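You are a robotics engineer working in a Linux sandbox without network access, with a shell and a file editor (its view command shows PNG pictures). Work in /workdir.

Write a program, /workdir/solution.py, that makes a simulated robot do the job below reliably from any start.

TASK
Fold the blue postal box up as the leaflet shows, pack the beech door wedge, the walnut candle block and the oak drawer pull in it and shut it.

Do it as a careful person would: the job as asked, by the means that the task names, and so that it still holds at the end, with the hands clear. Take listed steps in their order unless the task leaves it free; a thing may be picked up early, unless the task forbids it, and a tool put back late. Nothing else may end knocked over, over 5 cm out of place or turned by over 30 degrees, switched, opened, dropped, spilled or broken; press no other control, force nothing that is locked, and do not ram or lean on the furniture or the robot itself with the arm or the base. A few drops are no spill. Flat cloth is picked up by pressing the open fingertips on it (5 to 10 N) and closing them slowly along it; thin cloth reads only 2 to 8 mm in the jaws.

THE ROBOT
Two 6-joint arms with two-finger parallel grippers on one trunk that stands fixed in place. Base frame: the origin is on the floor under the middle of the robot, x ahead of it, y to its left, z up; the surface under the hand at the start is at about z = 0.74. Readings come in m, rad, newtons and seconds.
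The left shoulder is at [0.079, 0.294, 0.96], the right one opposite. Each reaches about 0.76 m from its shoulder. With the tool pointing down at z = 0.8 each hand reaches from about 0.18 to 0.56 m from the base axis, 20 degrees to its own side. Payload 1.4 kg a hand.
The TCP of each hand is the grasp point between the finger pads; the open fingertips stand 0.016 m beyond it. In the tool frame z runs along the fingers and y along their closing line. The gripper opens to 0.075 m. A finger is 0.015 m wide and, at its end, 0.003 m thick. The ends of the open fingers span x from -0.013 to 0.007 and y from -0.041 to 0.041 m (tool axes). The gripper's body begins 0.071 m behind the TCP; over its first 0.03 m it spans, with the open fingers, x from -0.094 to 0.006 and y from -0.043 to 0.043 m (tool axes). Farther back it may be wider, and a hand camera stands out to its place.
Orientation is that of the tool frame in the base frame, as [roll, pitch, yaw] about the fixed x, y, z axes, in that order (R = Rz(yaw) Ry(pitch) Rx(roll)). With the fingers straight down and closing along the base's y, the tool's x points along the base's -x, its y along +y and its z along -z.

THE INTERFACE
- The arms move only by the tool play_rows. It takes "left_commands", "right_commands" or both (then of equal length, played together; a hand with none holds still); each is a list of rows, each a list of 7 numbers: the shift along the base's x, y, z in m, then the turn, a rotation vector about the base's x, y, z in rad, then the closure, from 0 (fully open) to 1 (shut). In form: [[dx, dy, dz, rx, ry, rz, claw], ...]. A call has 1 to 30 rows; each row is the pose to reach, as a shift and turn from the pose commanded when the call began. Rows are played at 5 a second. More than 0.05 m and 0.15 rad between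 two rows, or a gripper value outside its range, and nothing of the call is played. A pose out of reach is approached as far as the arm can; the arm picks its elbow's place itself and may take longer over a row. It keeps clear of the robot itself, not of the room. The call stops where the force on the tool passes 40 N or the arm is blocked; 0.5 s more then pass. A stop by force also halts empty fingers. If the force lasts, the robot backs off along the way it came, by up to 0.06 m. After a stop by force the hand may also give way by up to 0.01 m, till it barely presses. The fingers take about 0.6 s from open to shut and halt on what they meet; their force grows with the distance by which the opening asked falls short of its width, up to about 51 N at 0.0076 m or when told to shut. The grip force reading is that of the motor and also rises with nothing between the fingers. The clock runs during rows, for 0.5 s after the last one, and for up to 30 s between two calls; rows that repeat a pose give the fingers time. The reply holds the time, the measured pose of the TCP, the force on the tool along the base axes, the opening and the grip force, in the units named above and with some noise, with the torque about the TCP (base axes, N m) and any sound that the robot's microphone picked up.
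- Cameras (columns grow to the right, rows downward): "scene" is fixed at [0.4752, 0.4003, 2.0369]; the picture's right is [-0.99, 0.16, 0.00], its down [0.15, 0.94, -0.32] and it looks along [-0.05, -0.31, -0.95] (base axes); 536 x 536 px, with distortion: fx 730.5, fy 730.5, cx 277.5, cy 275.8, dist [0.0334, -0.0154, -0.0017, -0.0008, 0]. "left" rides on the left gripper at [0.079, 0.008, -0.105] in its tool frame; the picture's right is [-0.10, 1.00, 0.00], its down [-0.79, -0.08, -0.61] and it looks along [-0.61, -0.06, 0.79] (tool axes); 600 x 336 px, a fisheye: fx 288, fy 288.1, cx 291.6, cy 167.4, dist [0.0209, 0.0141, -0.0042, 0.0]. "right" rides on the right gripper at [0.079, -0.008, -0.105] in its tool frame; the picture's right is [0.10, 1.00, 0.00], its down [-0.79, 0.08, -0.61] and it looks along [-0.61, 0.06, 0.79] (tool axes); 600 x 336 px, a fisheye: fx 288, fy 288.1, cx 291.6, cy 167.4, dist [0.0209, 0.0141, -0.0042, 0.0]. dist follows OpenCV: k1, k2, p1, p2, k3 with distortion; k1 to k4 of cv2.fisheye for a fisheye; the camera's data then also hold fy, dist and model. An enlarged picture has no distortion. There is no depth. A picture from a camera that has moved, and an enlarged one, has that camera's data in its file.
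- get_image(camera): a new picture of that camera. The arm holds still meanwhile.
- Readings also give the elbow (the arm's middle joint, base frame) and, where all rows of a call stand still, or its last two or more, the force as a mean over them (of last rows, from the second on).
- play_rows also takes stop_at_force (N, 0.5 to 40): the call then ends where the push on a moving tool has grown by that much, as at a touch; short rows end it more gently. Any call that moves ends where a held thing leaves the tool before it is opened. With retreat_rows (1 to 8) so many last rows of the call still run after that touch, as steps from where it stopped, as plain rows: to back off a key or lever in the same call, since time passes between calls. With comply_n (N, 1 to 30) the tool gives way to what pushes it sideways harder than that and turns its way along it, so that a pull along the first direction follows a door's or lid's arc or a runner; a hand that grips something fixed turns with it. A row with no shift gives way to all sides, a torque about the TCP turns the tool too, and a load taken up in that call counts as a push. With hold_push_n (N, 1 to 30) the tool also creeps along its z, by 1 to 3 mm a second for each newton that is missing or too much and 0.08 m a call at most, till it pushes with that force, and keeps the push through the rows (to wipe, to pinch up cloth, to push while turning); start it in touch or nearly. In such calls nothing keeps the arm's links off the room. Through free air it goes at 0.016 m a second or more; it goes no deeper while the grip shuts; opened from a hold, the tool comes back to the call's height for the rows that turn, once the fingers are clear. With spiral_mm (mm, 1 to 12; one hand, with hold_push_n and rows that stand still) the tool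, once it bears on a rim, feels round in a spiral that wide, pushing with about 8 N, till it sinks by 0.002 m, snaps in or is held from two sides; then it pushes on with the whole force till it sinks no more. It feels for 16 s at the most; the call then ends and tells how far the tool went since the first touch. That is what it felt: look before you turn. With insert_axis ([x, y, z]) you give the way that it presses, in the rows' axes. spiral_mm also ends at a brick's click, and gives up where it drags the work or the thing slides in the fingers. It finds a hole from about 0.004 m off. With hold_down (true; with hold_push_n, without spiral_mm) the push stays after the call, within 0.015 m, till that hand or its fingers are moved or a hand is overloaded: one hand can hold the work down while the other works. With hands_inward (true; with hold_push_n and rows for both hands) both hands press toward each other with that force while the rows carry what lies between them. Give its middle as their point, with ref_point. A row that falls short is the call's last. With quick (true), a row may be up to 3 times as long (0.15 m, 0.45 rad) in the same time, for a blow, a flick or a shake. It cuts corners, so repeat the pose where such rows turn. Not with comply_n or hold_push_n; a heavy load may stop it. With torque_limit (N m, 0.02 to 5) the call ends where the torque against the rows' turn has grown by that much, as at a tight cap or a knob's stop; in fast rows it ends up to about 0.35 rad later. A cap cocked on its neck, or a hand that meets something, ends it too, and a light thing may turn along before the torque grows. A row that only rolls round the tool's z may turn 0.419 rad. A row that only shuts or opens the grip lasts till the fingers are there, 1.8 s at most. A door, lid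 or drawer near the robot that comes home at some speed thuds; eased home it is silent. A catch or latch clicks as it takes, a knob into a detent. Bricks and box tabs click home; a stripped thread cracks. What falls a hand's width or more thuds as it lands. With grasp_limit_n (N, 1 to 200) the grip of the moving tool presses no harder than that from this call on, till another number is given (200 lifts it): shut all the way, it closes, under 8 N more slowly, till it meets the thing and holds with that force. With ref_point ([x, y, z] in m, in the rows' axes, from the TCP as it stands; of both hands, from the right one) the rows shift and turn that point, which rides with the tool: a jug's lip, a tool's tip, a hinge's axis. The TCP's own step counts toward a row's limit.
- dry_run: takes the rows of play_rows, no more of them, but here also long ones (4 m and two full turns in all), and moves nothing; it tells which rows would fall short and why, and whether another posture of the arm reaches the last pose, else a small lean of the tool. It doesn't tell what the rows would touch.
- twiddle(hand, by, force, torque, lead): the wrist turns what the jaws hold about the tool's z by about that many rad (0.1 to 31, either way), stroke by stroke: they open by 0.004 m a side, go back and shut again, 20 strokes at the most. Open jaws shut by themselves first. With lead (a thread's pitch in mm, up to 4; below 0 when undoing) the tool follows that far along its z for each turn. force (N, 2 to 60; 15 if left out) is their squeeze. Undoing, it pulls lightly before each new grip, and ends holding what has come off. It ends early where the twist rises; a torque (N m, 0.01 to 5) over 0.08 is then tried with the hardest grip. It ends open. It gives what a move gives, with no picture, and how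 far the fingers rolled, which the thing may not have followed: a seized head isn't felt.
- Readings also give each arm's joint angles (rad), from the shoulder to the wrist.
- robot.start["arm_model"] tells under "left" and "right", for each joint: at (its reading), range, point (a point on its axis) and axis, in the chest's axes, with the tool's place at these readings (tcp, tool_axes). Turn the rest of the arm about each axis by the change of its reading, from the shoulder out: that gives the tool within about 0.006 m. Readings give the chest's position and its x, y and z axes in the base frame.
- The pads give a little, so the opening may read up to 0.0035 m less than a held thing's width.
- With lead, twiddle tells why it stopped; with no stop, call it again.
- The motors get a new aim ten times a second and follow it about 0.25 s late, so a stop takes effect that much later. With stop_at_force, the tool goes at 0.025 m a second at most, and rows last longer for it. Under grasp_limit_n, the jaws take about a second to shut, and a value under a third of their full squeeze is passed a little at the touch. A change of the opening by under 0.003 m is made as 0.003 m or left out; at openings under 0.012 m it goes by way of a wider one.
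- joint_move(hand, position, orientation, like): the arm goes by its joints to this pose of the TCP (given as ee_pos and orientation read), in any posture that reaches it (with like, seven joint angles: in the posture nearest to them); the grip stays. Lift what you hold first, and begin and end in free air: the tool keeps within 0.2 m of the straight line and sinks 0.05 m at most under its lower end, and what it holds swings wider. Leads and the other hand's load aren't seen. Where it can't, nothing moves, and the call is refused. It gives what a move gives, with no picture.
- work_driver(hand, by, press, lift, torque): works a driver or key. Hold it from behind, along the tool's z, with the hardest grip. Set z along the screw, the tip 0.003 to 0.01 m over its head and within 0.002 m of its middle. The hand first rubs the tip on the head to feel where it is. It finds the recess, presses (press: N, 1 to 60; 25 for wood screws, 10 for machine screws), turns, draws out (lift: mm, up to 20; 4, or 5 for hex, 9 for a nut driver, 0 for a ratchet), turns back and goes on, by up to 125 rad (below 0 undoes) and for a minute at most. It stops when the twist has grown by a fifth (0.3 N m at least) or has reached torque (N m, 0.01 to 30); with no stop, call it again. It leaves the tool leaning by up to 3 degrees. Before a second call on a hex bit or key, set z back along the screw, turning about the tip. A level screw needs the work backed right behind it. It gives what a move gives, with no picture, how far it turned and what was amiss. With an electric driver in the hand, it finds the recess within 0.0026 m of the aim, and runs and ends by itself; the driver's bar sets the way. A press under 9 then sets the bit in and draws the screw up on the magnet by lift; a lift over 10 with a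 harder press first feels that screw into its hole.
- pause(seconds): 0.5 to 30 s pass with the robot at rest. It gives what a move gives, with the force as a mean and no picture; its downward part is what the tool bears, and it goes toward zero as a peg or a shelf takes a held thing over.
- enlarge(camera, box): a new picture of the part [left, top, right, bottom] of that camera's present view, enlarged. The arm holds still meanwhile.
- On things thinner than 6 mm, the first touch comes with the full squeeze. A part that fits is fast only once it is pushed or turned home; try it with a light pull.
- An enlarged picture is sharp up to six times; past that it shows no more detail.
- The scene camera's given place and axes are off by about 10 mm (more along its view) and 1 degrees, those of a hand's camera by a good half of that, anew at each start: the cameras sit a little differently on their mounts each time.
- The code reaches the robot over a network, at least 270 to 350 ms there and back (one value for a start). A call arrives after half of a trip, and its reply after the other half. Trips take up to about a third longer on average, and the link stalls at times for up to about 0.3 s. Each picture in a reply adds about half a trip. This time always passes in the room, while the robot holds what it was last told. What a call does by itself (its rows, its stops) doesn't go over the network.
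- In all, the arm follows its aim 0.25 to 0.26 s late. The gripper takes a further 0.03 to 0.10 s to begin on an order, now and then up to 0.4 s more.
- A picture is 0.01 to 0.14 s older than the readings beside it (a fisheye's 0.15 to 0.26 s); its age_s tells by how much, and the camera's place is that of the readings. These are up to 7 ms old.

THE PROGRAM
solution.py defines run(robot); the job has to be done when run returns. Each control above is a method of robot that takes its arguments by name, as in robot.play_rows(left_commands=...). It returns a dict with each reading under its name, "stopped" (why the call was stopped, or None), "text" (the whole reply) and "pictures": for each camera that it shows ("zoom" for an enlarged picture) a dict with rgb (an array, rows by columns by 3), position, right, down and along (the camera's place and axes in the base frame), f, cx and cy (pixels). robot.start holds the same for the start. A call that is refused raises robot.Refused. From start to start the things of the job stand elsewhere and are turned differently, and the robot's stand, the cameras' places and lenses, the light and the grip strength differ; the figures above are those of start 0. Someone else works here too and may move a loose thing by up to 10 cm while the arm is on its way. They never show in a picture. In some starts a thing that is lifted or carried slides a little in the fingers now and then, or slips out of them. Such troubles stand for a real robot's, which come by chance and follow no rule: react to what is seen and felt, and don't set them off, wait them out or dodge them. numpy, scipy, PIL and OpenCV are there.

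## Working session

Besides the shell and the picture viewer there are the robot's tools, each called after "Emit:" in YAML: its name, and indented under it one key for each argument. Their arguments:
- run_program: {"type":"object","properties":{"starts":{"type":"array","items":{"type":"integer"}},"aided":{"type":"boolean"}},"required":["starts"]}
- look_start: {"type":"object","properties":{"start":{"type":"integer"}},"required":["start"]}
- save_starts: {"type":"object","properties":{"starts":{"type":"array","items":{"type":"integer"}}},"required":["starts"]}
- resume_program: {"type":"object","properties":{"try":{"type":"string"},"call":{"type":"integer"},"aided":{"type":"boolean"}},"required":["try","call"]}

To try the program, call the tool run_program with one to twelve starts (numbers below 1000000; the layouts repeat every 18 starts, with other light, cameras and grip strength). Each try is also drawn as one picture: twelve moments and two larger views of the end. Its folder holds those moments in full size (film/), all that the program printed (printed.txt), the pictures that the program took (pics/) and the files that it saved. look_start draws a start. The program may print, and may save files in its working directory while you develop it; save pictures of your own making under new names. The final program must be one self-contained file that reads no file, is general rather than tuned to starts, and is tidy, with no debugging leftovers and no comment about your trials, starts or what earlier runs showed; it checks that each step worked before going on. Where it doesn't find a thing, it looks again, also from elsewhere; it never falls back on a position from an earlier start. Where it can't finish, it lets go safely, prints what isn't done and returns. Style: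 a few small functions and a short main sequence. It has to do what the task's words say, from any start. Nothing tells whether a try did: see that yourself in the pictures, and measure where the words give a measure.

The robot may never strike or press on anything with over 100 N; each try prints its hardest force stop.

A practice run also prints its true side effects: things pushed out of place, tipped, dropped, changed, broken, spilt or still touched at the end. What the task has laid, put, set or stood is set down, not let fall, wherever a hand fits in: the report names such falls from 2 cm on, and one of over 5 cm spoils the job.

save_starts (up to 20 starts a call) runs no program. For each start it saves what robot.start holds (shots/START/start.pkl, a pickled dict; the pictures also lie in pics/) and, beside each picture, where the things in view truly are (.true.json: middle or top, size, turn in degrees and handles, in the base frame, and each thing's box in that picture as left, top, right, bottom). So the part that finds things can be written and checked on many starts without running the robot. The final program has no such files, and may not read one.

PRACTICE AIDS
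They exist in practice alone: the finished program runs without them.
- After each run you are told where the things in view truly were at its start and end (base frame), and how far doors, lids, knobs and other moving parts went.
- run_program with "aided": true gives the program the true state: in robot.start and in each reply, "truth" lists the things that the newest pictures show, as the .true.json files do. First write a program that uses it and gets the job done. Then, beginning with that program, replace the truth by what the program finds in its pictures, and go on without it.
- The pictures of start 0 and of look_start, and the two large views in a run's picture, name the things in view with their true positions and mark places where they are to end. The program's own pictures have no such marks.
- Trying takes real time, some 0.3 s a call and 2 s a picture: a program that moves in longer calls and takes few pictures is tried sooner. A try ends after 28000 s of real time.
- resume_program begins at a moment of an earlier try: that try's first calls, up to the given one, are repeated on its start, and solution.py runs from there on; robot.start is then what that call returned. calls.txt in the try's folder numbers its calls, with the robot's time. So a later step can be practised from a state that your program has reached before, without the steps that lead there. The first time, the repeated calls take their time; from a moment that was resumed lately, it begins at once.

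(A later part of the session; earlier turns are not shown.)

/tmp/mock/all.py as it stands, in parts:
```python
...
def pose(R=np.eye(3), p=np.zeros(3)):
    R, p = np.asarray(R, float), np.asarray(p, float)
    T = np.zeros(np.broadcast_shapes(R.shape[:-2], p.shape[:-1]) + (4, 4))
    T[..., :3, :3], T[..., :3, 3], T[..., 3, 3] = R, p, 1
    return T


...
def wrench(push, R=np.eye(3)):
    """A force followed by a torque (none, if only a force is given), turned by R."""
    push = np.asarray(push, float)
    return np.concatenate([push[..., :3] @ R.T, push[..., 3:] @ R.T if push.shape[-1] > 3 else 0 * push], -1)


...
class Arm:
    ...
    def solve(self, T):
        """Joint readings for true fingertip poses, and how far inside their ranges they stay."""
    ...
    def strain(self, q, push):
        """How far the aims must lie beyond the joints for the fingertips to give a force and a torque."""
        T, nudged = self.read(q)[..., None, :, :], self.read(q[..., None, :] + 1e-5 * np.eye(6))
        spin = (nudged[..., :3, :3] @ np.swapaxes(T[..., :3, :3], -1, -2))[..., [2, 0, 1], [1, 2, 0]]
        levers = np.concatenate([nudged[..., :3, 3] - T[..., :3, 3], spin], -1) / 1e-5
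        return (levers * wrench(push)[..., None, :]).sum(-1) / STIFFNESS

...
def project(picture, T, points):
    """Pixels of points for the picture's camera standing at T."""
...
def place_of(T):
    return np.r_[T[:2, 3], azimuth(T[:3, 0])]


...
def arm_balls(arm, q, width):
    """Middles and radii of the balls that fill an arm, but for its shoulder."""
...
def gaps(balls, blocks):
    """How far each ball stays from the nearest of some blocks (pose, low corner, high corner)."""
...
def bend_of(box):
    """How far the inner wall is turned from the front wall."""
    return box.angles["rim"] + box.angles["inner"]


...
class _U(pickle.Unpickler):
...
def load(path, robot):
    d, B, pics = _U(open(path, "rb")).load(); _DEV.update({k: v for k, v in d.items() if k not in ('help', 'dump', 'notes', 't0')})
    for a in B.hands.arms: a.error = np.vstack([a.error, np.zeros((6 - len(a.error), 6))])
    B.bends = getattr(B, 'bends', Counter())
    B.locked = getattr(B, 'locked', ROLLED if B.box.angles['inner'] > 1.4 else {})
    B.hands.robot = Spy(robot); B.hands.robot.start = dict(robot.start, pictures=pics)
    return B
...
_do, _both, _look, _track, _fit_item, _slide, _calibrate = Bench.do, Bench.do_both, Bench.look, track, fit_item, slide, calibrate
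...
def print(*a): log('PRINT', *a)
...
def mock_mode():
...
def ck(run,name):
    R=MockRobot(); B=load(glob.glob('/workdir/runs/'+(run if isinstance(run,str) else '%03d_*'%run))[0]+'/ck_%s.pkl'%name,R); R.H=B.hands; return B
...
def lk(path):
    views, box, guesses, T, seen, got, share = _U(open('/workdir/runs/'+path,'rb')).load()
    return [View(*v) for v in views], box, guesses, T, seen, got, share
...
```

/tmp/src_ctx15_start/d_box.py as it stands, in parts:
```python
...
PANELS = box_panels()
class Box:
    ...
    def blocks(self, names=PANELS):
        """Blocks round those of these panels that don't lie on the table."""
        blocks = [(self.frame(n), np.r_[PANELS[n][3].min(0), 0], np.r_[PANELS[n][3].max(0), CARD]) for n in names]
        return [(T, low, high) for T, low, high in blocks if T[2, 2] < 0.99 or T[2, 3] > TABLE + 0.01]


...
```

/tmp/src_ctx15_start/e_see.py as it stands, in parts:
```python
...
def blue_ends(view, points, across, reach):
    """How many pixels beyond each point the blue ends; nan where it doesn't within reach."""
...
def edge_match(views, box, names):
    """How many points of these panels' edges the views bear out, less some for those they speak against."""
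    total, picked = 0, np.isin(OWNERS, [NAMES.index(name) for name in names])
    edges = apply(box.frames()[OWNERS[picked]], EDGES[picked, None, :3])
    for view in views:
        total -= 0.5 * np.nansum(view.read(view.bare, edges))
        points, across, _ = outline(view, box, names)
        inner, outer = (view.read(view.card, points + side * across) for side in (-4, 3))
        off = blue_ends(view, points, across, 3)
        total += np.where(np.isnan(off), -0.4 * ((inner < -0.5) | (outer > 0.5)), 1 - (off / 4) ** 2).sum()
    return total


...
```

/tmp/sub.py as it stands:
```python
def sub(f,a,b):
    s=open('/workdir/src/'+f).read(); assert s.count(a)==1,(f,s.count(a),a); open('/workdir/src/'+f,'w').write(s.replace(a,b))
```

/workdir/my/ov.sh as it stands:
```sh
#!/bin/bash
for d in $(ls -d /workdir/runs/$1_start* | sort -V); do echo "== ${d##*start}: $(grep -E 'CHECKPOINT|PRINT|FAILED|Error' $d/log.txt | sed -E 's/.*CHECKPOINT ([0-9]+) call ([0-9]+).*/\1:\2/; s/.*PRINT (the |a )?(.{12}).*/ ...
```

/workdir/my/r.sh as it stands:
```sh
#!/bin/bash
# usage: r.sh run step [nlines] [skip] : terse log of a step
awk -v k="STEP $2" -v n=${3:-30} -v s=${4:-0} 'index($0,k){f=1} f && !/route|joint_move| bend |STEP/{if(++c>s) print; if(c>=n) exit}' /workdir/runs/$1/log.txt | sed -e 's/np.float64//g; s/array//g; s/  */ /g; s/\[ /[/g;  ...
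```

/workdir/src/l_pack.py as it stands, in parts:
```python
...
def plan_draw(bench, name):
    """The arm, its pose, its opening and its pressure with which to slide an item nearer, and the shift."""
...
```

```bash
cd /workdir; my/ov.sh 076; for s in 21 22 30; do echo == $s; my/r.sh 076_start$s 3 30 0 130 | grep -vE "plan|route" | tail -8; my/r.sh 076_start$s 4 60 0 140 | grep -vE "BEND|route" | head -24; done
```

```text
== 19: 0:55 1:116 2:187 !front wall d 3:238 !inner wall's 4:325 !panel doesn' 5:463 6:482 7:500 8:531 9:549 10:579 
== 21: 0:55 1:130 2:221 3:243 !inner wall's !inner wall's !inner wall's !inner wall's !inner wall's FAILED 
== 22: 0:55 1:145 2:245 3:281 !inner wall's !inner wall's !inner wall's !inner wall's !inner wall's FAILED 
== 23: 0:55 1:132 2:210 3:238 4:281 5:398 6:431 7:449 8:488 9:506 10:538 
== 25: 0:55 1:117 2:184 3:227 4:271 5:393 6:412 7:430 8:455 9:473 10:504 
== 26: 0:55 1:121 2:203 !front wall d 3:243 !inner wall's !inner wall's 4:370 5:466 6:499 7:517 8:535 9:553 10:583 
== 27: 0:54 1:144 2:241 !front wall d 3:298 !inner wall's 4:393 !panel doesn' !panel doesn' 5:548 6:567 7:585 8:603 9:631 10:661 
== 28: 0:54 1:123 2:206 3:234 !front wall d !inner wall's 4:326 !panel doesn' 5:464 6:497 7:515 8:534 9:565 10:595 
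== 30: 0:54 !panel doesn' 1:158 2:222 3:245 !inner wall's !inner wall's !inner wall's !inner wall's !inner wall's FAILED 
== 33: 0:54 1:121 2:185 3:214 4:255 5:363 6:396 7:414 8:451 9:469 10:499 
== 36: 0:55 1:140 2:214 3:236 !inner wall's 4:311 !panel doesn' 5:441 6:474 7:492 8:520 9:538 10:568 
== 38: 0:56 1:127 2:205 3:228 4:268 !panel doesn' 5:411 6:445 7:475 !box isn't to !box isn't to !box isn't to !box isn't to !box isn't to FAILED 
== 21
[250] at [0 -93 118] off [0 3 1] F [-1 2 -2] w75 front=47 rim=33 inner=0 back=0 box=(399, -30, -178)
[253] LOOK 0.35 0.5s moved 1 err 0.9 -0.0 0.3 rim:+23 | 
[254] at [2 -155 82] off [2 -1 0] F [1 0 4] w51 rim=36
[254] BEND 55 21 place [48. 80.] offset [0. 0.]
[255] at [1 -133 85] off [1 2 0] F [7 -5 0] w51 front=55 rim=43 inner=1
[255] BEND 55 49 place [26. 83.] offset [1. -0.]
[256] at [-1 -86 72] off [-1 4 -4] F [7 -7 2] w51 front=83 rim=59 inner=4
[256] BEND 78 77 place [-21. 71.] offset [2. 2.]
[243] plan ['front'] 0.019 left p[0. -114. 112.] cam -0 lean 0 to -180
[246] LOOK 0.50 0.1s moved 1 err -0.2 0.2 0.2 front:-11 rim:+15 | 
[248] at [-4 -41 43] off [-4 5 3] F [7 -12 1] w75 front=89 rim=31 inner=-1 back=4 side-=81 box=(399, -30, -178.0, 4)
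[250] at [0 -93 118] off [0 3 1] F [-1 2 -2] w75 front=47 rim=33 inner=0 back=0 box=(399, -30, -178)
[253] LOOK 0.35 0.5s moved 1 err 0.9 -0.0 0.3 rim:+23 | 
[254] at [2 -155 82] off [2 -1 0] F [1 0 4] w51 rim=36
[255] at [1 -133 85] off [1 2 0] F [7 -5 0] w51 front=55 rim=43 inner=1
[256] at [-1 -86 72] off [-1 4 -4] F [7 -7 2] w51 front=83 rim=59 inner=4
[257] at [-2 -75 62] off [-2 1 -1] F [3 -5 4] w51 front=90 rim=68 inner=9 side+=84 fE+=102 side-=83 fE-=103
[258] at [-1 -74 55] off [-1 -1 2] F [-1 0 9] w51 front=91 rim=74 inner=12 side+=86 fE+=105 side-=86 fE-=106
[259] at [-1 -74 49] off [-1 -1 4] F [-2 0 10] w51 rim=83 side+=89 side-=89 fE-=105
[260] at [-1 -74 47] off [-1 -1 10] F [-3 0 12] w51 inner=14 side+=90 side-=90
[261] at [-1 -70 45] off [-1 -3 14] F [2 -3 12] w39 front=88 rim=91 side+=92 fE+=100 side-=92 fE-=100
[262] at [-1 -68 43] off [-1 0 24] F [-4 2 18] w36 inner=17
[263] at [0 -68 40] off [0 2 30] F [1 2 19] w33 rim=89 inner=22 fE+=99 fE-=99
[264] at [1 -72 0] off [1 1 -1] F [-1 3 6] w30 front=90 rim=97 inner=61 side+=90 fE+=91 side-=90 fE-=91
[265] at [0 -69 4] off [0 1 -9] F [-2 0 0] w30 front=89 rim=96 inner=58 fE+=90 fE-=90 box=(399, -30, -178.0, 1)
[268] at [0 -78 13] off [0 0 -6] F [-2 4 -10] w9 front=90 rim=68.2 inner=111.8 back=3 side+=88 side-=88 box=(398, -30, -178.0, 3)
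[270] at [1 -78 2] off [1 0 -6] F [1 2 7] w8 rim=70.8 inner=109.4 back=0 box=(398, -30, -178)
[272] LIMIT 6 w8.5 
[274] LIMIT 4 w8.5 
[276] LIMIT 2.500 w8.5 
[278] LIMIT 1 w8.5 
[280] at [-7 -90 92] off [-7 -8 1] F [0 -1 -3] w70 rim=69.7 inner=108.5
== 22
[272] at [18 -126 60] off [0 3 1] F [5 -8 2] w40 front=21 rim=37 inner=14
[273] at [18 -112 60] off [0 2 1] F [5 -8 2] w40 rim=52 inner=13
[274] at [18 -105 57] off [0 2 0] F [5 -8 2] w40 front=19 rim=66
[275] at [18 -101 57] off [0 3 1] F [5 -7 3] w40 front=18 rim=73 inner=12
[276] at [20 -111 5] off [2 3 2] F [5 -8 4] w40 front=12 rim=63 inner=7
[277] at [18 -80 40] off [0 -1 0] F [5 -9 2] w40 front=65 rim=36 inner=1
[278] at [19 -132 129] off [1 3 0] F [0 2 -4] w40 front=31
[281] look 0.64 2.5s moved 1 err -1.1 -0.7 -0.1 fE-:-7 | front=30 box=(401, 19, -176)
[281] plan ['front'] 0.019 left p[0. -126. 112.] cam -0 lean 0 to -180
[284] look 0.63 0.1s moved 1 err -0.6 0.5 -0.2 | 
[286] at [-7 -43 41] off [-7 3 2] F [6 -10 2] w75 front=86 rim=34 back=4 fE+=89 fE-=92 box=(401, 19, -176.0, 4)
[288] at [-1 -97 118] off [-1 -1 1] F [0 1 -4] w74 front=45 back=0 fE+=90 box=(401, 19, -176)
[290] look 0.50 0.3s moved 1 err -1.2 -0.4 -0.2 | inner=0
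[291] at [1 -173 79] off [1 0 0] F [1 1 3] w52 
[292] at [0 -148 86] off [0 2 2] F [7 -5 0] w52 front=49 rim=37 inner=1
[293] at [-2 -119 85] off [-2 3 1] F [7 -5 0] w52 front=62 rim=45 inner=3
[294] at [-1 -83 68] off [-1 1 -2] F [7 -6 5] w52 front=84 rim=61 inner=6 fE+=99
[295] at [-1 -76 59] off [-1 -1 1] F [5 -5 7] w52 front=89 rim=67 inner=10 side+=80 fE+=110 side-=84 fE-=99
[296] at [-1 -73 53] off [-1 -1 4] F [1 -1 9] w52 front=91 rim=69 inner=15 side+=84 fE+=115 side-=85 fE-=102
[297] at [-1 -73 47] off [-1 -1 6] F [-1 1 11] w52 rim=79 side+=90 fE+=116 side-=88
[298] at [-1 -70 45] off [-1 -2 11] F [5 -5 12] w39 front=88 rim=86 inner=14 side+=92 fE+=114 side-=90 fE-=99
[299] at [-2 -69 43] off [-2 0 22] F [-2 3 21] w36 inner=15 fE+=113 fE-=98
[300] at [-2 -68 42] off [-2 2 29] F [-2 2 22] w36 fE+=112
[301] at [-1 -68 40] off [-1 4 35] F [0 2 25] w34 
[302] at [0 -68 38] off [0 6 41] F [-1 2 28] w34 inner=16
[303] at [-1 -69 40] off [-1 8 44] F [-1 3 22] w33 fE+=111
[304] at [-2 -69 41] off [-2 10 44] F [-2 3 21] w32 
[305] at [-1 -70 40] off [-1 11 43] F [0 3 21] w33 fE+=110
[306] at [-2 -70 40] off [-2 12 43] F [-1 4 21] w33 inner=17
[307] at [-2 -70 40] off [-2 14 43] F [-1 3 21] w33 
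[308] at [-1 -84 93] off [-1 -2 1] F [-1 2 -4] w69 front=51 rim=50 inner=6 fE+=94 fE-=92
[311] LOOK 0.40 3.7s moved 1 err -0.5 -0.1 -0.1 front:+18 rim:-38 fE+:-4 | 
== 30
[252] at [1 -94 120] off [1 2 1] F [1 1 -3] w75 front=48 rim=36 inner=0 fE+=93 fE-=91
[254] look 0.56 0.3s moved 1 err -0.8 0.4 0.1 | 
[255] at [1 -167 84] off [1 -1 -1] F [0 1 2] w52 
[255] BEND 55 10 place [59. 80.] offset [0. 0.]
[256] at [-1 -135 90] off [-1 7 3] F [3 -9 0] w52 front=56 rim=40 inner=1
[256] BEND 55 46 place [28. 86.] offset [4. -2.]
[257] at [-1 -87 79] off [-1 10 -1] F [2 -10 2] w52 front=80 rim=60 inner=4
[257] BEND 77 76 place [-21. 75.] offset [8. -1.]
[245] plan ['front'] 0.015 left p[-0. -112. 114.] cam -0 lean 30 to -0
[248] look 0.52 0.1s moved 1 err -0.2 1.6 0.1 | 
[250] at [-1 -43 46] off [-1 3 4] F [4 -17 0] w75 front=91 rim=30 inner=-1 fE+=94 fE-=95
[252] at [1 -94 120] off [1 2 1] F [1 1 -3] w75 front=48 rim=36 inner=0 fE+=93 fE-=91
[254] look 0.56 0.3s moved 1 err -0.8 0.4 0.1 | 
[255] at [1 -167 84] off [1 -1 -1] F [0 1 2] w52 
[256] at [-1 -135 90] off [-1 7 3] F [3 -9 0] w52 front=56 rim=40 inner=1
[257] at [-1 -87 79] off [-1 10 -1] F [2 -10 2] w52 front=80 rim=60 inner=4
[258] at [0 -74 64] off [0 8 -1] F [2 -8 4] w49 front=84 rim=74 inner=9 side+=83 fE+=101 side-=83 fE-=99
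[259] at [-1 -70 58] off [-1 9 5] F [3 -8 7] w49 front=89 rim=76 inner=11 side+=85 fE+=109 side-=86 fE-=106
[260] at [-1 -71 49] off [-1 9 4] F [-2 5 10] w49 front=88 rim=90 inner=12 side+=92 fE+=107 side-=91 fE-=104
[261] at [-2 -68 49] off [-2 7 13] F [2 -4 8] w39 front=86 rim=91 fE+=104 fE-=100
[262] at [-3 -68 48] off [-3 7 17] F [0 2 14] w39 inner=13
[263] at [-3 -68 48] off [-3 9 28] F [2 0 17] w38 rim=90 inner=15 fE+=103
[264] at [-3 -69 47] off [-3 10 36] F [2 1 20] w38 
[265] at [-2 -68 46] off [-2 12 42] F [4 -1 23] w37 rim=89 inner=17 fE+=102
[266] at [-2 -68 46] off [-2 13 43] F [4 4 14] w36 rim=88 inner=19
[267] at [-2 -68 46] off [-2 15 43] F [3 6 14] w36 
[268] at [-2 -68 46] off [-2 17 43] F [4 6 13] w36 fE+=101 side-=92
[269] at [-2 -68 46] off [-2 18 43] F [4 5 14] w36 
[270] at [-3 -69 45] off [-3 19 43] F [4 5 13] w35 inner=21 fE+=100
[271] at [-2 -69 45] off [-2 20 44] F [3 6 13] w34 
[272] at [-4 -84 96] off [-4 -2 1] F [1 -1 -4] w70 front=49 rim=52 inner=9 side+=82 fE+=88 fE-=88
[274] LOOK 0.52 2.9s moved 1 err 0.2 0.2 0.1 front:+3 rim:-22 inner:+21 | 
```

```bash
cd /workdir; for s in 19 23 25 26 27 28 33 36 38; do echo == $s; awk '/STEP 4/{f=1} /STEP 5/{f=0} f' runs/076_start$s/log.txt | grep -E "  at |PRINT|heard|LOOK" | sed -E 's/ flex.*\] F/ F/; s/ +/ /g; s/ off \[[^]]*\]//; s/frontE/fE/g; s/ box=.*//; s/ back=[-0-9]*//; s/ lid=[-0-9]*//; s/^\[[0-9]+ [0-9]+s\] //' | awk '{l[NR]=$0} /PRINT|heard/{n++; if(n==1){for(i=7;i<=NR;i++) if (i<NR-1 || 1) print substr(l[i],1,110)} else print substr($0,1,80)}' ; done
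```

```text
== 19
at [ -1 -73 50] F [0 0 8] w51 front=85 rim=94 inner=8 side+=91 side-=92 fE-=108
at [ -2 -73 49] F [-3 2 11] w51 rim=93
at [ -2 -74 48] F [-2 2 14] w51 inner=10
at [ -2 -73 48] F [-2 2 16] w51 rim=92 inner=11
at [ -2 -73 48] F [-3 1 18] w51 rim=91 inner=13 fE-=107
at [ -1 -73 47] F [-2 1 21] w51 rim=90 inner=14 side+=92
at [ 0 -67 46] F [ 4 -5 20] w40 rim=89 inner=16 fE-=106
at [ 0 -68 45] F [-1 0 26] w40 front=86 rim=88 inner=18
at [ 1 -69 44] F [ 1 0 26] w38 rim=85 inner=21 fE-=105
at [ 1 -69 43] F [-1 2 29] w38 rim=84 inner=24 fE-=104
at [ -1 -68 43] F [-1 2 19] w37 rim=83 inner=26 fE+=103
at [ -1 -68 42] F [-1 3 20] w37 rim=82 inner=27 fE-=103
at [ -1 -68 42] F [-1 4 19] w37 inner=29 fE+=102 fE-=102
at [ -2 -84 91] F [ 1 0 -4] w70 front=49 rim=58 inner=12 side+=83 fE+=88 fE-=90
LOOK share 0.46 2.3s moved 3 err 1.5 1.2 -0.0 rim:-22 inner:+23 | 
LOOK share 0.53 0.1s moved 0 err 1.7 1.3 -0.0 rim:-21 inner:+22 | side-=81
PRINT the inner wall's tabs don't click home
TEXT ['heard: click, click']
== 23
at [ -2 -73 59] F [ 5 -4 5] w49 front=89 rim=70 inner=10 side+=84 fE+=103 side-=84 fE-=103
at [ -3 -71 49] F [0 1 8] w49 rim=84 inner=12 side+=89 fE+=104 side-=89 fE-=104
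at [ -2 -72 45] F [ 2 1 10] w49 front=90 rim=90 inner=13 side+=92 fE+=102 side-=92 fE-=102
at [ -3 -65 43] F [-1 1 16] w35 inner=15
at [ -3 -65 42] F [ 0 3 19] w35 rim=89 inner=17 fE+=101 fE-=101
at [ -1 -74 17] F [-1 3 7] w34 front=91 rim=98 inner=55 side+=90 fE+=92 side-=91 fE-=92
at [ 0 -68 10] F [ 5 -4 3] w31 front=90 rim=97 fE+=91 side-=90 fE-=91
at [ 1 -78 17] F [-1 5 -9] w8 rim=65.9 inner=114.0 side+=89 fE+=90 side-=89 fE-=90
at [ 0 -78 10] F [-1 2 10] w9 rim=73.2 inner=107.0 side-=88
TEXT ['heard: click, click']
== 25
at [ 0 -79 61] F [ 7 -7 9] w51 front=91 rim=63 inner=15 side+=84 fE+=103 side-=84 fE-=102
at [ 0 -78 58] F [ 8 -10 9] w51 rim=64 inner=20
at [ 0 -78 56] F [ 9 -9 11] w51 rim=65 inner=24 side+=85 side-=85
at [ 0 -78 56] F [ 4 -4 12] w51 rim=66 inner=25
at [ 0 -78 54] F [11 -9 14] w51 rim=67 inner=26 side+=86 side-=86
at [ 0 -78 53] F [ 12 -10 16] w51 rim=66 inner=30
at [ -6 -71 41] F [ 4 -5 9] w51 rim=73 inner=46 side+=88 fE+=96 side-=88 fE-=95
at [ -1 -71 4] F [-5 6 9] w31 front=90 rim=97 inner=58 side+=90 fE+=90 side-=90 fE-=90
at [ 0 -69 4] F [1 0 0] w30 front=89 rim=96 inner=59
at [ -1 -78 13] F [ -7 9 -10] w9 front=90 rim=68.2 inner=111.9 side+=88 side-=88 backE-=91
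at [ 2 -78 5] F [0 1 7] w9 rim=72.5 inner=107.7
at [ -6 -87 96] F [ 0 -1 -4] w70 rim=76.3 inner=102.7
TEXT ['heard: click, click']
== 26
at [ 9 -88 65] F [ 7 -3 2] w51 front=52 rim=37
at [ 19 -87 44] F [-1 -2 3] w51 front=55 rim=34
at [ 16 -95 32] F [ 1 -2 6] w28 front=58 rim=36
at [ 16 -108 18] F [ 0 -5 11] w29 front=36 rim=59 inner=5
at [ 12 -83 42] F [5 0 0] w2 front=89 rim=3 inner=1
at [ 14 -82 39] F [ 8 -1 24] w3 front=88 rim=4 inner=0
at [ -3 -90 96] F [ 1 -2 -5] w69 front=52 rim=24 inner=2 side-=81
PRINT the inner wall's tabs don't click home
PRINT the inner wall's tabs don't click home
TEXT ['heard: click, click']
== 27
at [ 0 -69 58] F [ 0 6 12] w51 rim=67 inner=11 side+=82 fE+=119 side-=81 fE-=123
at [ -1 -70 56] F [ 1 6 14] w51 rim=69 inner=12 side+=83 side-=82 fE-=124
at [ -2 -70 55] F [ 0 4 14] w51 rim=71 side+=84 fE+=120 side-=83
at [ -2 -70 55] F [ 1 4 15] w51 front=92 rim=72 side-=84 fE-=125
at [ -1 -70 53] F [ 1 4 17] w51 rim=74 inner=13 side+=85 side-=85 fE-=126
at [ -1 -70 52] F [ 2 1 18] w51 rim=75 side+=86 fE+=121 side-=86
at [ -2 -71 51] F [ 3 3 19] w51 rim=76 side+=87 side-=87
at [ -2 -71 50] F [ 1 5 10] w51 rim=78 inner=12 side+=88 side-=88
at [ -2 -71 50] F [ 1 6 10] w51 rim=79 fE+=122 fE-=127
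at [ -2 -71 49] F [ 0 7 10] w51 inner=11 side-=89
at [ -2 -71 48] F [ 0 7 10] w51 rim=80 side+=89
at [ -2 -72 48] F [ 1 7 10] w51 rim=81 side-=90 fE-=128
at [ -2 -72 47] F [ 0 6 10] w51 side+=90 fE+=123
at [ -1 -82 93] F [ 2 -2 -5] w70 front=51 rim=46 inner=1 side+=82 fE+=93 fE-=88
LOOK share 0.34 3.1s moved 3 err -1.5 -1.3 -0.0 inner:+49 | 
LOOK share 0.36 0.2s moved 2 err 0.4 -0.2 -0.0 inner:+50 | side-=82
PRINT the inner wall's tabs don't click home
TEXT ['heard: click, click']
== 28
PRINT the inner wall's tabs don't click home
TEXT ['heard: click, click']
== 33
at [ -3 -92 78] F [ 4 -8 1] w49 front=80 rim=51 inner=3
at [ -2 -75 64] F [ 3 -8 4] w49 front=89 rim=65 inner=8 fE+=98 side-=83 fE-=100
at [ -2 -72 56] F [ 2 -6 6] w49 front=91 rim=72 inner=12 side+=86 fE+=102 side-=86 fE-=104
at [ -2 -72 48] F [0 1 9] w49 rim=84 inner=13 side+=89 fE+=101 side-=90 fE-=103
at [ -2 -73 44] F [0 0 9] w49 rim=91 inner=14 side+=91 fE+=99 side-=92 fE-=100
at [ -2 -68 41] F [ 4 -6 12] w34 front=89 rim=93 inner=17 fE+=96 fE-=97
at [ -1 -74 16] F [1 3 6] w31 rim=98 inner=56 fE+=91 side-=91 fE-=90
at [ -1 -70 12] F [ 3 -5 5] w28 rim=95 inner=60 side+=90 fE+=90 side-=90
at [ -1 -77 18] F [-2 6 -7] w8 front=90 rim=63.9 inner=115.9 side+=89 side-=89
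at [ -1 -78 12] F [ 1 2 11] w9 rim=70.2 inner=109.8
TEXT ['heard: click, click']
== 36
at [ 2 -84 66] F [ 6 -6 5] w51 front=92 rim=47 inner=12 fE+=104 fE-=101
at [ 3 -81 61] F [ 6 -9 10] w51 rim=58 inner=14 fE+=108 side-=82 fE-=106
at [ 3 -80 60] F [ 5 -9 12] w51 rim=60 inner=15
at [ 3 -80 59] F [ 3 -9 14] w51 rim=61 inner=17 side-=83 fE-=107
at [ 3 -79 58] F [ 5 -10 16] w51 rim=63 inner=18 side+=83 fE-=108
at [ 2 -79 57] F [-4 -5 19] w51 rim=64 inner=20 side+=84 fE+=109 side-=84
at [ 3 -79 55] F [-2 -7 19] w51 rim=65 inner=23 side+=85 side-=85
at [ 3 -79 53] F [-4 -5 23] w51 front=91 rim=68 inner=24 side+=86 side-=86
at [ 2 -79 53] F [ 0 -6 23] w51 rim=70 side+=87 side-=87
at [ 3 -79 51] F [ 0 -8 26] w51 rim=71 side+=88 side-=88
at [ 3 -79 50] F [ 0 -6 26] w51 rim=73 fE+=110 fE-=109
at [ 3 -79 50] F [ 0 -7 27] w51 rim=74 side+=89 side-=89
at [ 2 -79 49] F [-1 -7 27] w51 rim=76 side+=90 side-=90
at [ 0 -82 92] F [ 0 0 -4] w70 front=53 rim=44 inner=11 fE+=93 fE-=92
PRINT the inner wall's tabs don't click home
TEXT ['heard: click, click']
== 38
at [ -2 -73 49] F [-1 0 7] w51 rim=84 inner=12 side+=89 fE+=103 side-=89 fE-=103
at [ -2 -73 44] F [-2 1 9] w51 front=90 rim=92 inner=13 side+=92 fE+=101 side-=91 fE-=99
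at [ -3 -69 42] F [ 1 -3 12] w36 front=88 rim=93 inner=15 fE+=98 fE-=96
at [ -2 -69 40] F [ 0 3 15] w34 rim=92 inner=20 fE+=97 fE-=95
at [ 1 -76 9] F [0 4 4] w31 front=89 rim=97 inner=62 side+=91 fE+=90 side-=90 fE-=90
at [ -1 -69 8] F [ 2 -4 1] w30 inner=58 side+=90
at [ 2 -79 15] F [-2 4 -9] w8 front=90 rim=66.8 inner=113.2 side+=88 side-=89
at [ 1 -79 7] F [0 2 7] w9 rim=73.6 inner=106.6 side-=88
at [ -5 -86 93] F [ 0 0 -4] w70 rim=78.6 inner=100.5
TEXT ['heard: click, click']
```

```bash
cd /workdir; awk '/STEP 8/{f=1} f' runs/076_start38/log.txt | sed -E 's/ flex.*\] F/ F/; s/ +/ /g' | cut -c1-200 | head -42; for s in 19 26 27 28; do echo == $s; awk '/STEP 3/{f=1} /STEP 5/{f=0} f' runs/076_start$s/log.txt | grep -B7 "PRINT the front" | sed -E 's/ flex.*\] F/ F/; s/ +/ /g' | cut -c1-130; done
```

```text
[475 1075s] STEP 8 packing the door wedge
[476 1075s] item err beech [ 0. -1. -0.] [(0.754, 0)]
[476 1075s] refit beech [0. 0. 0.] [0.8]
[476 1075s] carry beech -0.058 right -1 [-24. 2. 11.] [ 0.64 0.13 -0.75]
[476 1075s] draw beech [-0.141 -0.141 0. ] -0.016 [ 0.76 0.16 -0.63] press 0
[476 1075s] draw beech [-0.071 -0.071 0. ] -0.011 [ 0.76 0.16 -0.63] press 0
[476 1075s] draw beech [-0.141 0.141 0. ] 0.015 [ 0.5 0.5 -0.71] press 5
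[476 1075s] route 0 3.055 0.000
[479 1090s] item err beech [-0. -1. -0.] [(0.754, 0)]
[479 1090s] refit beech [-0.75 0.75 0. ] [0.44 0.69]
[482 1100s] route 0 3.049 0.000
[484 1106s] item beech [0.31 0.07 0.02]
[485 1106s] item err beech [ 0. -1. 0.] [(0.754, 0)]
[485 1106s] spot beech [ 0.724 -0.022 -0.157] 0.813
[486 1106s] item err beech [-158. 115. -1.] [(0.754, 0)]
[486 1106s] refit beech [0.001 0.749 0. ] [0.04]
[486 1106s] route 0 0.000 0.000
[489 1110s] look share 0.72 0.1s moved 96 err 0.6 -0.6 -0.6 | back=35? lid=-1 backE-=85? box=(387, 16, -163.0, 0)
[491 1110s] item err beech [-429. 45. -144.] [(0.754, 0)]
[491 1110s] in box beech 0.170
[491 1110s] item beech [0.3 0.08 0.02]
[492 1110s] item err beech [ 0. -1. 0.] [(0.754, 0)]
[492 1110s] spot beech [ 0.724 -0.022 -0.157] 0.818
[492 1110s] carry beech -0.060 right -1 [-7. 2. 11.] [ 0.64 0.13 -0.75]
[492 1110s] draw beech [-0.173 0.1 0. ] 0.001 [ 0.75 0.18 -0.63] press 0
[492 1110s] route 0.100 2.473 0.000
[495 1124s] item err beech [-1. -2. 0.] [(0.754, 0)]
[495 1124s] refit beech [-0.75 -0.75 0. ] [0.41 0.48]
[500 1138s] route 0.100 3.038 0.000
[502 1145s] item beech [0.32 0.03 0.01]
[503 1145s] item err beech [ 1. -1. -1.] [(0.754, 0)]
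[503 1145s] spot beech [0.551 0.083 0.105] 0.853
[504 1145s] item err beech [ 1. -1. -1.] [(0.754, 0)]
[504 1145s] refit beech [0. 0. 0.] [0.85]
[504 1145s] carry beech 0.009 left -1 [-11. -0. 6.] [ 0.34 -0. -0.94]
[504 1145s] route 0 2.351 0.000
[507 1151s] item err beech [ 3. -2. -1.] [(0.754, 0)]
[507 1151s] refit beech [2.25 0. 0. ] [0.63 0. ]
[510 1158s] held 31.300
[510 1158s] route 0 1.207 0.000
[514 1162s] look share 0.46 0.1s moved 197 err 1.3 -0.3 -0.3 | box=(239, 28, -131.0, 0)
[518 1171s] TEXT ["left hand out of reach, approached as far as the arm can: row 1 (row 1: the arm would meet the robot's body; short by 0.004 m and 0.017 rad)"]
== 19
[216 528s] at [ 19 -114 60] off [1 0 0] F [ 5 -9 3] w40 front=21 rim=52
[217 530s] at [ 19 -106 58] off [1 0 1] F [ 6 -8 3] w40 front=20 rim=65
[218 531s] at [ 19 -102 56] off [1 0 0] F [ 5 -8 2] w40 front=19 rim=73 inner=12
[219 535s] at [ 18 -110 3] off [0 4 1] F [ 5 -10 4] w41 front=14 rim=62 inner=6
[220 537s] at [ 18 -72 42] off [0 7 3] F [ 7 -9 2] w40 front=76 rim=36 inner=1
[221 540s] at [ 19 -135 128] off [1 0 0] F [ 0 0 -4] w40 front=36 rim=35
[224 543s] LOOK share 0.60 2.4s moved 1 err 1.8 -0.6 0.2 front:-22 rim:+34 | box=(365, 2, -170.0, 0)
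[224 543s] PRINT the front wall doesn't stay up
== 26
[231 546s] at [ 19 -112 59] off [ 1 -3 1] F [12 -5 3] w40 front=23 rim=49 inner=12
[232 547s] at [ 18 -106 58] off [ 0 -4 1] F [ 4 -6 3] w40 rim=58
[233 548s] at [ 18 -100 58] off [ 0 -3 2] F [ 6 -5 3] w40 front=24 rim=67
[234 552s] at [ 19 -109 4] off [1 4 1] F [-1 -6 5] w40 front=12 rim=61 inner=8 box=(439, -90, 150.0, 0)
[235 555s] at [ 20 -67 45] off [ 2 13 4] F [ 0 -4 -3] w40 front=82 rim=32 inner=2
[236 558s] at [ 18 -134 131] off [0 2 1] F [ 1 0 -4] w40 front=40
[239 561s] LOOK share 0.52 3.1s moved 1 err -0.1 0.6 0.2 front:-22 rim:+34 side+:+4 | box=(439, -91, 150.0, 0)
[239 561s] PRINT the front wall doesn't stay up
== 27
[276 652s] at [ 2 -118 58] off [ 2 12 -1] F [ 5 -12 -1] w40 rim=57
[277 654s] at [ 1 -114 58] off [1 6 0] F [ 6 -13 1] w40 rim=62
[278 655s] at [ 1 -105 58] off [1 7 0] F [ 6 -13 1] w40 front=14 rim=76 inner=10
[279 659s] at [ 4 -112 19] off [ 4 1 17] F [ 3 -12 5] w41 front=1 rim=77 inner=9
[280 661s] at [ 4 -94 44] off [ 4 -14 5] F [ 6 -19 5] w41 front=40 rim=71 inner=4
[281 665s] at [ 1 -135 128] off [ 1 1 -1] F [ 3 0 -5] w40 front=17 rim=40 inner=1
[284 667s] look share 0.52 2.3s moved 3 err -1.8 0.6 -0.6 front:-6 rim:+9 side-:+4 | box=(424, -148, -163.0, 0)
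[284 667s] PRINT the front wall doesn't stay up
== 28
[234 607s] STEP 4 rolling the inner wall in
[234 607s] plan ['front'] 0.014 left p[ 0. -98. 114.] cam -0 lean 30 to -0 HOLD p[ 0. 110. 6.] cam -23 lean 30 to 150
[234 607s] route 0.100 1.035 0.000
[237 615s] LOOK share 0.58 0.1s moved 1 err 0.8 -0.6 0.2 rim:+28 | 
[239 624s] at [ 1 -17 44] off [ 1 29 1] F [11 -3 0] w75 front=31 rim=14 inner=0
[241 629s] at [ 0 -93 120] off [0 3 1] F [ 1 2 -4] w75 
[243 629s] LOOK share 0.54 0.3s moved 1 err -0.5 -0.4 0.2 rim:+28 | 
[243 629s] PRINT the front wall doesn't stay up
```

View /workdir/runs/076_start38/film.png

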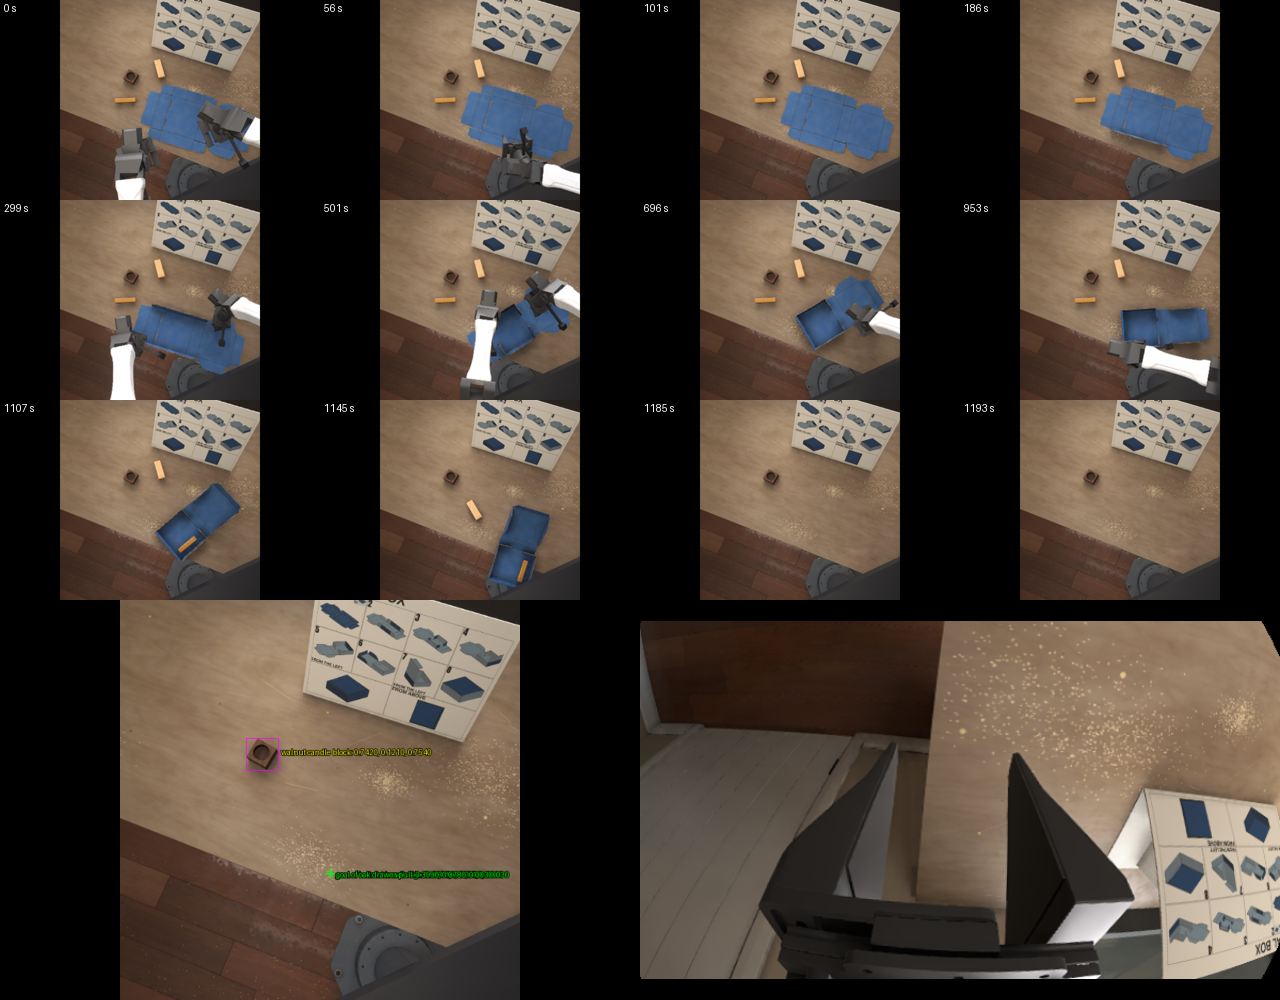

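```bash
cd /workdir; sed -n 34,60p src/h_plan.py; grep -n -A12 "def blocks" src/d_box.py; python3 my/off.py <<'E'
mock_mode()
B=ck('076_start38','7'); print(place_of(B.box.T)*[1,1,57.3], {n:round(np.degrees(a)) for n,a in B.box.angles.items()})
arm,down,width,press,shift=plan_draw(B,'beech')
print(arm.side, down[:3,3], down[:3,0], B.items['beech'][:3,3])
for s in np.linspace(0,1,6):
    T=pose(p=s*shift)@down
    q,m=arm.solve(T); aim=q+arm.strain(q,wrench(-5*Z))
    for nm,qq in (('q',q),('aim',aim)):
        balls=arm_balls(arm,qq,width); g={n:gaps(balls,B.box.blocks([n])) for n in PANELS}
        n=min(g,key=lambda n:g[n].min()); print('%.1f'%s,nm,n,round(g[n].min()*1e3),g[n].argmin(),len(g[n]),np.round(balls[0][g[n].argmin()],3),end=' | ')
    print()
E
```

```text
def corner_drop(R):
    """How far the fingertips' lowest corner lies under their middle."""
    return 0.006 * np.abs(R[..., 2, 0])


def elbow_room(arm, T, width, push, things, panels):
    """The balls of an arm at some poses and at its aims for them, and the room that it has, in m or tens of rad."""
    q, margin = arm.solve(T)
    aim = q + arm.strain(q, push)
    balls, aimed = arm_balls(arm, q, width), arm_balls(arm, aim, width)
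    margin = np.minimum.reduce([margin, arm.margin(aim), 2.25 - q[..., 2]])
    card = np.minimum(gaps(balls, panels), over_table(balls))[..., TIPS:].min(-1)
    give = np.linalg.norm(aimed[0][..., 0, :] - balls[0][..., 0, :], axis=-1)
    room = np.minimum.reduce([(margin - 0.03) / 10, card + 0.004, gaps(balls, things).min(-1) - 0.008,
                              gaps(aimed, [CHEST]).min(-1) - 0.008, (0.135 - give) / 2])
    return q, np.stack([balls[0], aimed[0]]), balls[1], room


def presses(points):
    """All the poses in which shut fingers may press on some points."""
    R = leaning(*HOLD_TURNS.T)
    return pose(R, np.array(points)[:, None] + corner_drop(R)[:, None] * Z).reshape(-1, 4, 4)


def best_hold(arm, box, work, things, table, panels, swept):
    """The best of a work's holds, clear of the balls that the other arm sweeps."""
    down, press = box.T @ work.holds, work.press
71:    def blocks(self, names=PANELS):
72-        """Blocks round those of these panels that don't lie on the table."""
73-        blocks = [(self.frame(n), np.r_[PANELS[n][3].min(0), 0], np.r_[PANELS[n][3].max(0), CARD]) for n in names]
74-        return [(T, low, high) for T, low, high in blocks if T[2, 2] < 0.99 or T[2, 3] > TABLE + 0.01]
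75-
76-
77-def depth(name):
78-    """How far a panel reaches from its crease."""
79-    _, at, out, outline = PANELS[name]
80-    return ((outline - at[:2]) @ out[:2]).max()
81-
82-
83-def family(name):
[  0.441  -0.003 172.106] {'floor': 0, 'front': 90, 'rim': 81, 'inner': 98, 'back': 35, 'lid': 1, 'flap': 56, 'side+': 90, 'wing+': 94, 'back ear+': 91, 'front ear+': 90, 'side-': 89, 'wing-': 96, 'back ear-': 83, 'front ear-': 90}
draw beech [-0.141 -0.141  0.   ] -0.016 [ 0.76  0.16 -0.63] press 0
draw beech [-0.071 -0.071  0.   ] -0.011 [ 0.76  0.16 -0.63] press 0
draw beech [-0.141  0.141  0.   ] 0.015 [ 0.5   0.5  -0.71] press 5
right [ 0.7   -0.012  0.767] [ 0.554 -0.812 -0.183] [ 0.729 -0.025  0.74 ]
0.0 q side- 58 41 61 [ 0.593 -0.002  0.835] | 0.0 aim side- 24 41 61 [ 0.571 -0.012  0.796] | 
0.2 q side- 35 41 61 [0.564 0.026 0.836] | 0.2 aim side- -7 41 61 [0.543 0.015 0.797] | 
0.4 q side- 24 40 61 [0.549 0.036 0.831] | 0.4 aim side- -13 40 61 [0.528 0.023 0.793] | 
0.6 q side- 16 38 61 [0.548 0.025 0.822] | 0.6 aim rim -14 41 61 [0.487 0.07  0.798] | 
0.8 q front 10 16 61 [0.552 0.076 0.808] | 0.8 aim rim -16 40 61 [0.473 0.077 0.793] | 
1.0 q rim 13 38 61 [0.491 0.082 0.822] | 1.0 aim inner -14 38 61 [0.471 0.065 0.785] | 
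```

```bash
cd /workdir; cat my/reg.py; grep -c LOOK runs/076*/log.txt | tr '\n' ' '; grep -n "EDGES" src/d_box.py; sed -n 84,112p src/d_box.py
```

```text
import time
def run_all(files, w):
    def edge_match(views, box, names):
        total = 0
        for view in views:
            points, across, _ = outline(view, box, names)
            inner, outer = (view.read(view.card, points + side * across) for side in (-4, 3))
            off = blue_ends(view, points, across, 3)
            total += np.where(np.isnan(off), -0.4 * ((inner < -0.5) | (outer > 0.5)), 1 - (off / 4) ** 2).sum()
            if not hasattr(view,'bare'): view.bare = cv2.erode(np.float32(view.card < -0.5), np.ones((19, 19)))
            picked = np.isin(OWNERS, [NAMES.index(name) for name in names])
            total -= w * np.nansum(view.read(view.bare, apply(box.frames()[OWNERS[picked]], EDGES[picked, None, :3])))
        return total
    globals()['edge_match'] = edge_match
    out = {}
    for f in files:
        views, box, guesses, T, seen, got, share = lk(f)
        locked = ROLLED if box.angles['inner'] > 1.4 and not any('inner' in g for g in guesses) else {}
        now, sh = _track(views, box, guesses, locked)
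        names = {n for g in guesses for n in g} - {'rim', 'inner'}
        out[f] = max(abs(np.degrees(now.angles[n] - T.angles[n])) for n in names), names
    return out
import glob,sys
files=[]
for f in sorted(glob.glob('/workdir/runs/06[89]_*/look_*.pkl'))[int(os.environ['K'])::2]:
    views, box, guesses, T, seen, got, share = _U(open(f,'rb')).load()
    if guesses and T is not None: files.append(f.split('runs/')[1])
a=run_all(files,0); b=run_all(files,0.5)
print(len(files), 'old>5', sum(v[0]>5 for v in a.values()), 'new>5', sum(v[0]>5 for v in b.values()), 'means', np.mean([v[0] for v in a.values()]), np.mean([v[0] for v in b.values()]))
for f in files:
    if abs(a[f][0]-b[f][0])>2.5: print(f, sorted(a[f][1])[:2], round(a[f][0]), round(b[f][0]))
runs/076_start19/log.txt:10 runs/076_start21/log.txt:19 runs/076_start22/log.txt:20 runs/076_start23/log.txt:4 runs/076_start25/log.txt:1 runs/076_start26/log.txt:9 runs/076_start27/log.txt:9 runs/076_start28/log.txt:7 runs/076_start30/log.txt:8 runs/076_start33/log.txt:5 runs/076_start36/log.txt:10 runs/076_start38/log.txt:6 69:        return apply(Box(np.eye(4), self.angles).frames()[OWNERS[::5]], EDGES[::5, None, :3])[:, 0]
109:EDGES = np.vstack([edge_points(name) for name in NAMES])
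    """A panel and all that hang on it."""
    return [name] + [n for child, panel in PANELS.items() if panel[0] == name for n in family(child)]


def edge_points(name, step=0.005):
    """Points round a flat panel, the outward direction at each, and whether the card is cut there."""
    outline, found = np.pad(PANELS[name][3], ((0, 0), (0, 1))), []
    creases = [panel[1:3] for other, panel in PANELS.items() if panel[0] and name in (other, panel[0])]
    for a, b in zip(outline, np.roll(outline, -1, 0)):
        count, along = int((np.linalg.norm(b - a) - 0.001) / step), unit(b - a)
        cut = not any(abs((a - at) @ out) + abs((b - at) @ out) < 0.002 for at, out in creases)
        for p in (a + b) / 2 + np.outer(np.arange(count) - (count - 1) / 2, along * step):
            if not (p[1] < -0.188 and 0.028 < abs(p[0]) < 0.067):       # the tabs stand out here
                found.append(np.r_[p, np.cross(along, Z), cut])
    return np.array(found)


def bounds(name):
    """The half planes whose common part is a flat panel."""
    outline = PANELS[name][3]
    normals = unit(np.roll(outline, -1, 0) - outline)[:, ::-1] * [1, -1]
    return np.resize(np.c_[normals, (normals * outline).sum(1)], (8, 3))


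NAMES = list(PANELS)
EDGES = np.vstack([edge_points(name) for name in NAMES])
OWNERS = np.concatenate([[k] * len(edge_points(name)) for k, name in enumerate(NAMES)])
BOUNDS = np.array([bounds(name) for name in NAMES])
MOVES = np.array([[name in family(crease) for crease in NAMES[1:]] for name in NAMES])
```

```bash
cd /workdir; PYTHONPATH=my python3 - <<'E'
from sub import sub
sub('e_see.py','''    """How many points of these panels' edges the views bear out, less some for those they speak against."""
''','''    """How many points of these panels' edges the views bear out, less some for those they speak against.

    Points that lie together in a picture share their vote."""
''')
sub('e_see.py','''        off = blue_ends(view, points, across, 3)
        total += np.where(np.isnan(off), -0.4 * ((inner < -0.5) | (outer > 0.5)), 1 - (off / 4) ** 2).sum()
''','''        off, pixels = blue_ends(view, points, across, 3), project(view.picture, view.T, points)
        crowd = np.exp(-((pixels[:, None] - pixels) ** 2).sum(-1) / CROWD).sum(1)
        total += (np.where(np.isnan(off), -0.4 * ((inner < -0.5) | (outer > 0.5)), 1 - (off / 4) ** 2) / crowd).sum()
''')
E
cat > my/reg2.py <<'E'
import glob,sys,time
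files=[]
for f in sorted(glob.glob('/workdir/runs/07[0-9]_*/look_*.pkl'))[int(os.environ['K'])::2]:
    views, box, guesses, T, seen, got, share = _U(open(f,'rb')).load()
    if any('front' in g for g in guesses) and T is not None and len(guesses)>60 and T.angles['front']>.2 and {'front','inner'}<=seen: files.append(f.split('runs/')[1])
files=files[-26:]
for f in files:
    views, box, guesses, T, seen, got, share = lk(f); o=[]
    if len(guesses)>200: guesses=guesses[:1]+guesses[1:]
    for c in (1e-3,30,):
        globals()['CROWD']=c
        now,sh=_track(views,box,guesses,{})
        o.append('%4.0f %4.0f'%(np.degrees(now.angles['front']-T.angles['front']),np.degrees(bend_of(now)-bend_of(T))))
    print(f[:11],f[-8:-4],len(views),len(guesses),'true %3.0f %3.0f %3.0f |'%tuple(np.degrees([T.angles[n] for n in ('front','rim','inner')])),' | '.join(o),flush=True)
E
(K=0 timeout 280 python3 my/off.py my/reg2.py > /tmp/r0 & K=1 timeout 280 python3 my/off.py my/reg2.py > /tmp/r1; wait); cat /tmp/r0 /tmp/r1 | sort
```

```text
073_start20 0272 2 475 true  18  70   1 |   12  -16 |   12  -16
073_start20 0281 2 638 true  42  71   0 |   -4  -12 |    0   -0
075_start20 0237 2 418 true  30  41   1 |    0    1 |    0    1
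075_start20 0277 3 289 true  90  77 102 |  -20  -60 |   -0   -0
076_start19 0224 2 418 true  36  35   1 |  -22   33 |  -22   33
076_start19 0238 2 418 true  46  58   2 |   -3  -22 |    1   -1
076_start19 0268 2 289 true  49  58  12 |    0    1 |    1   31
076_start19 0321 2 289 true  90  80  99 |   -2   -0 |   -2   -0
076_start21 0243 2 418 true  37  40   1 |  -10   16 |  -10   16
076_start21 0283 3 289 true  90  70 108 |    0    1 |    0    1
076_start21 0331 2 289 true  13  43  64 |   -1    1 |   -1    1
076_start21 0374 2 289 true  15  42  51 |   38  -68 |   13   27
076_start21 0416 2 289 true  14  42  51 |   37  -66 |   11  -12
076_start21 0460 3 289 true  14  42  51 |    2   -2 |    2   -2
076_start22 0281 2 418 true  30  36   1 |   -0    1 |   -0    1
076_start22 0311 3 289 true  51  50   6 |   19  -31 |    0   -7
076_start22 0320 1 289 true  51  50   6 |   -3  -24 |    2    1
076_start22 0349 2 289 true  52  51   7 |    3   -3 |    3   -2
076_start22 0358 1 289 true  52  51   7 |    1    2 |    1    2
076_start22 0388 2 289 true  52  51   7 |    1   61 |    1   61
076_start22 0397 1 289 true  52  51   7 |    1    2 |    1    2
076_start22 0426 2 289 true  52  51   7 |    4   -3 |    4   -4
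076_start22 0435 1 289 true  52  51   7 |    1    2 |    1    2
076_start22 0465 3 289 true  52  51   7 |    3   -3 |    3   -3
076_start23 0238 2 418 true  37  38   1 |   -2    3 |   -2    3
076_start23 0278 3 289 true  90  80  99 |   -2   -0 |   -2   -0
076_start25 0227 2 418 true  41  35   1 |   -2    5 |   -2    5
076_start25 0267 2 289 true  90  76 103 |    0   -0 |    0   -0
076_start26 0239 2 418 true  40  32   2 |  -22   33 |  -22   33
076_start26 0275 2 289 true  52  24   2 |    1   -0 |    1   -0
076_start26 0313 2 289 true  53  48  24 |    0   23 |   -1    2
076_start26 0366 2 289 true  90  79 100 |   -1   -0 |   -1   -0
076_start27 0284 2 418 true  17  40   1 |   -6    8 |   -5    6
076_start27 0298 2 418 true  50  45   1 |   -2  -15 |    1   -1
076_start27 0328 3 289 true  51  46   1 |    2   55 |    1   73
076_start27 0390 2 289 true  90  80  99 |   -1   -0 |   -1   -0
076_start28 0234 2 418 true  42  16   1 |    3   27 |    1   -3
076_start28 0276 2 289 true  53  49   1 |   -2   -2 |   -2   -2
076_start28 0322 2 289 true  90  78 101 |   -1   -0 |   -1   -0
076_start30 0245 2 418 true  38  40   1 |   -3    5 |   -2    4
076_start30 0274 2 289 true  49  52   9 |    3   -1 |    3   -1
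076_start30 0312 2 289 true  51  52  16 |    2   -2 |    2   -2
076_start30 0350 2 289 true  52  52  26 |    1   -1 |    1   -1
076_start30 0386 2 289 true  52  21  66 |   -2    2 |   -2    2
076_start30 0421 2 289 true  52  14  76 |   -3    1 |   -3    1
076_start33 0214 2 418 true  38  36   1 |  -12   20 |  -12   20
076_start33 0252 3 289 true  90  80  99 |    0   -0 |    0   -0
076_start36 0236 2 418 true  38  27   2 |    0   -1 |    0   -1
076_start36 0265 2 289 true  53  44  11 |   -1    3 |   -1    3
076_start36 0308 2 289 true  90  80  99 |   -1   -0 |   -1   -0
076_start38 0228 2 418 true  39  39   1 |   -3    5 |   -3    5
076_start38 0264 2 289 true  90  79 101 |    0    0 |    0    0
```

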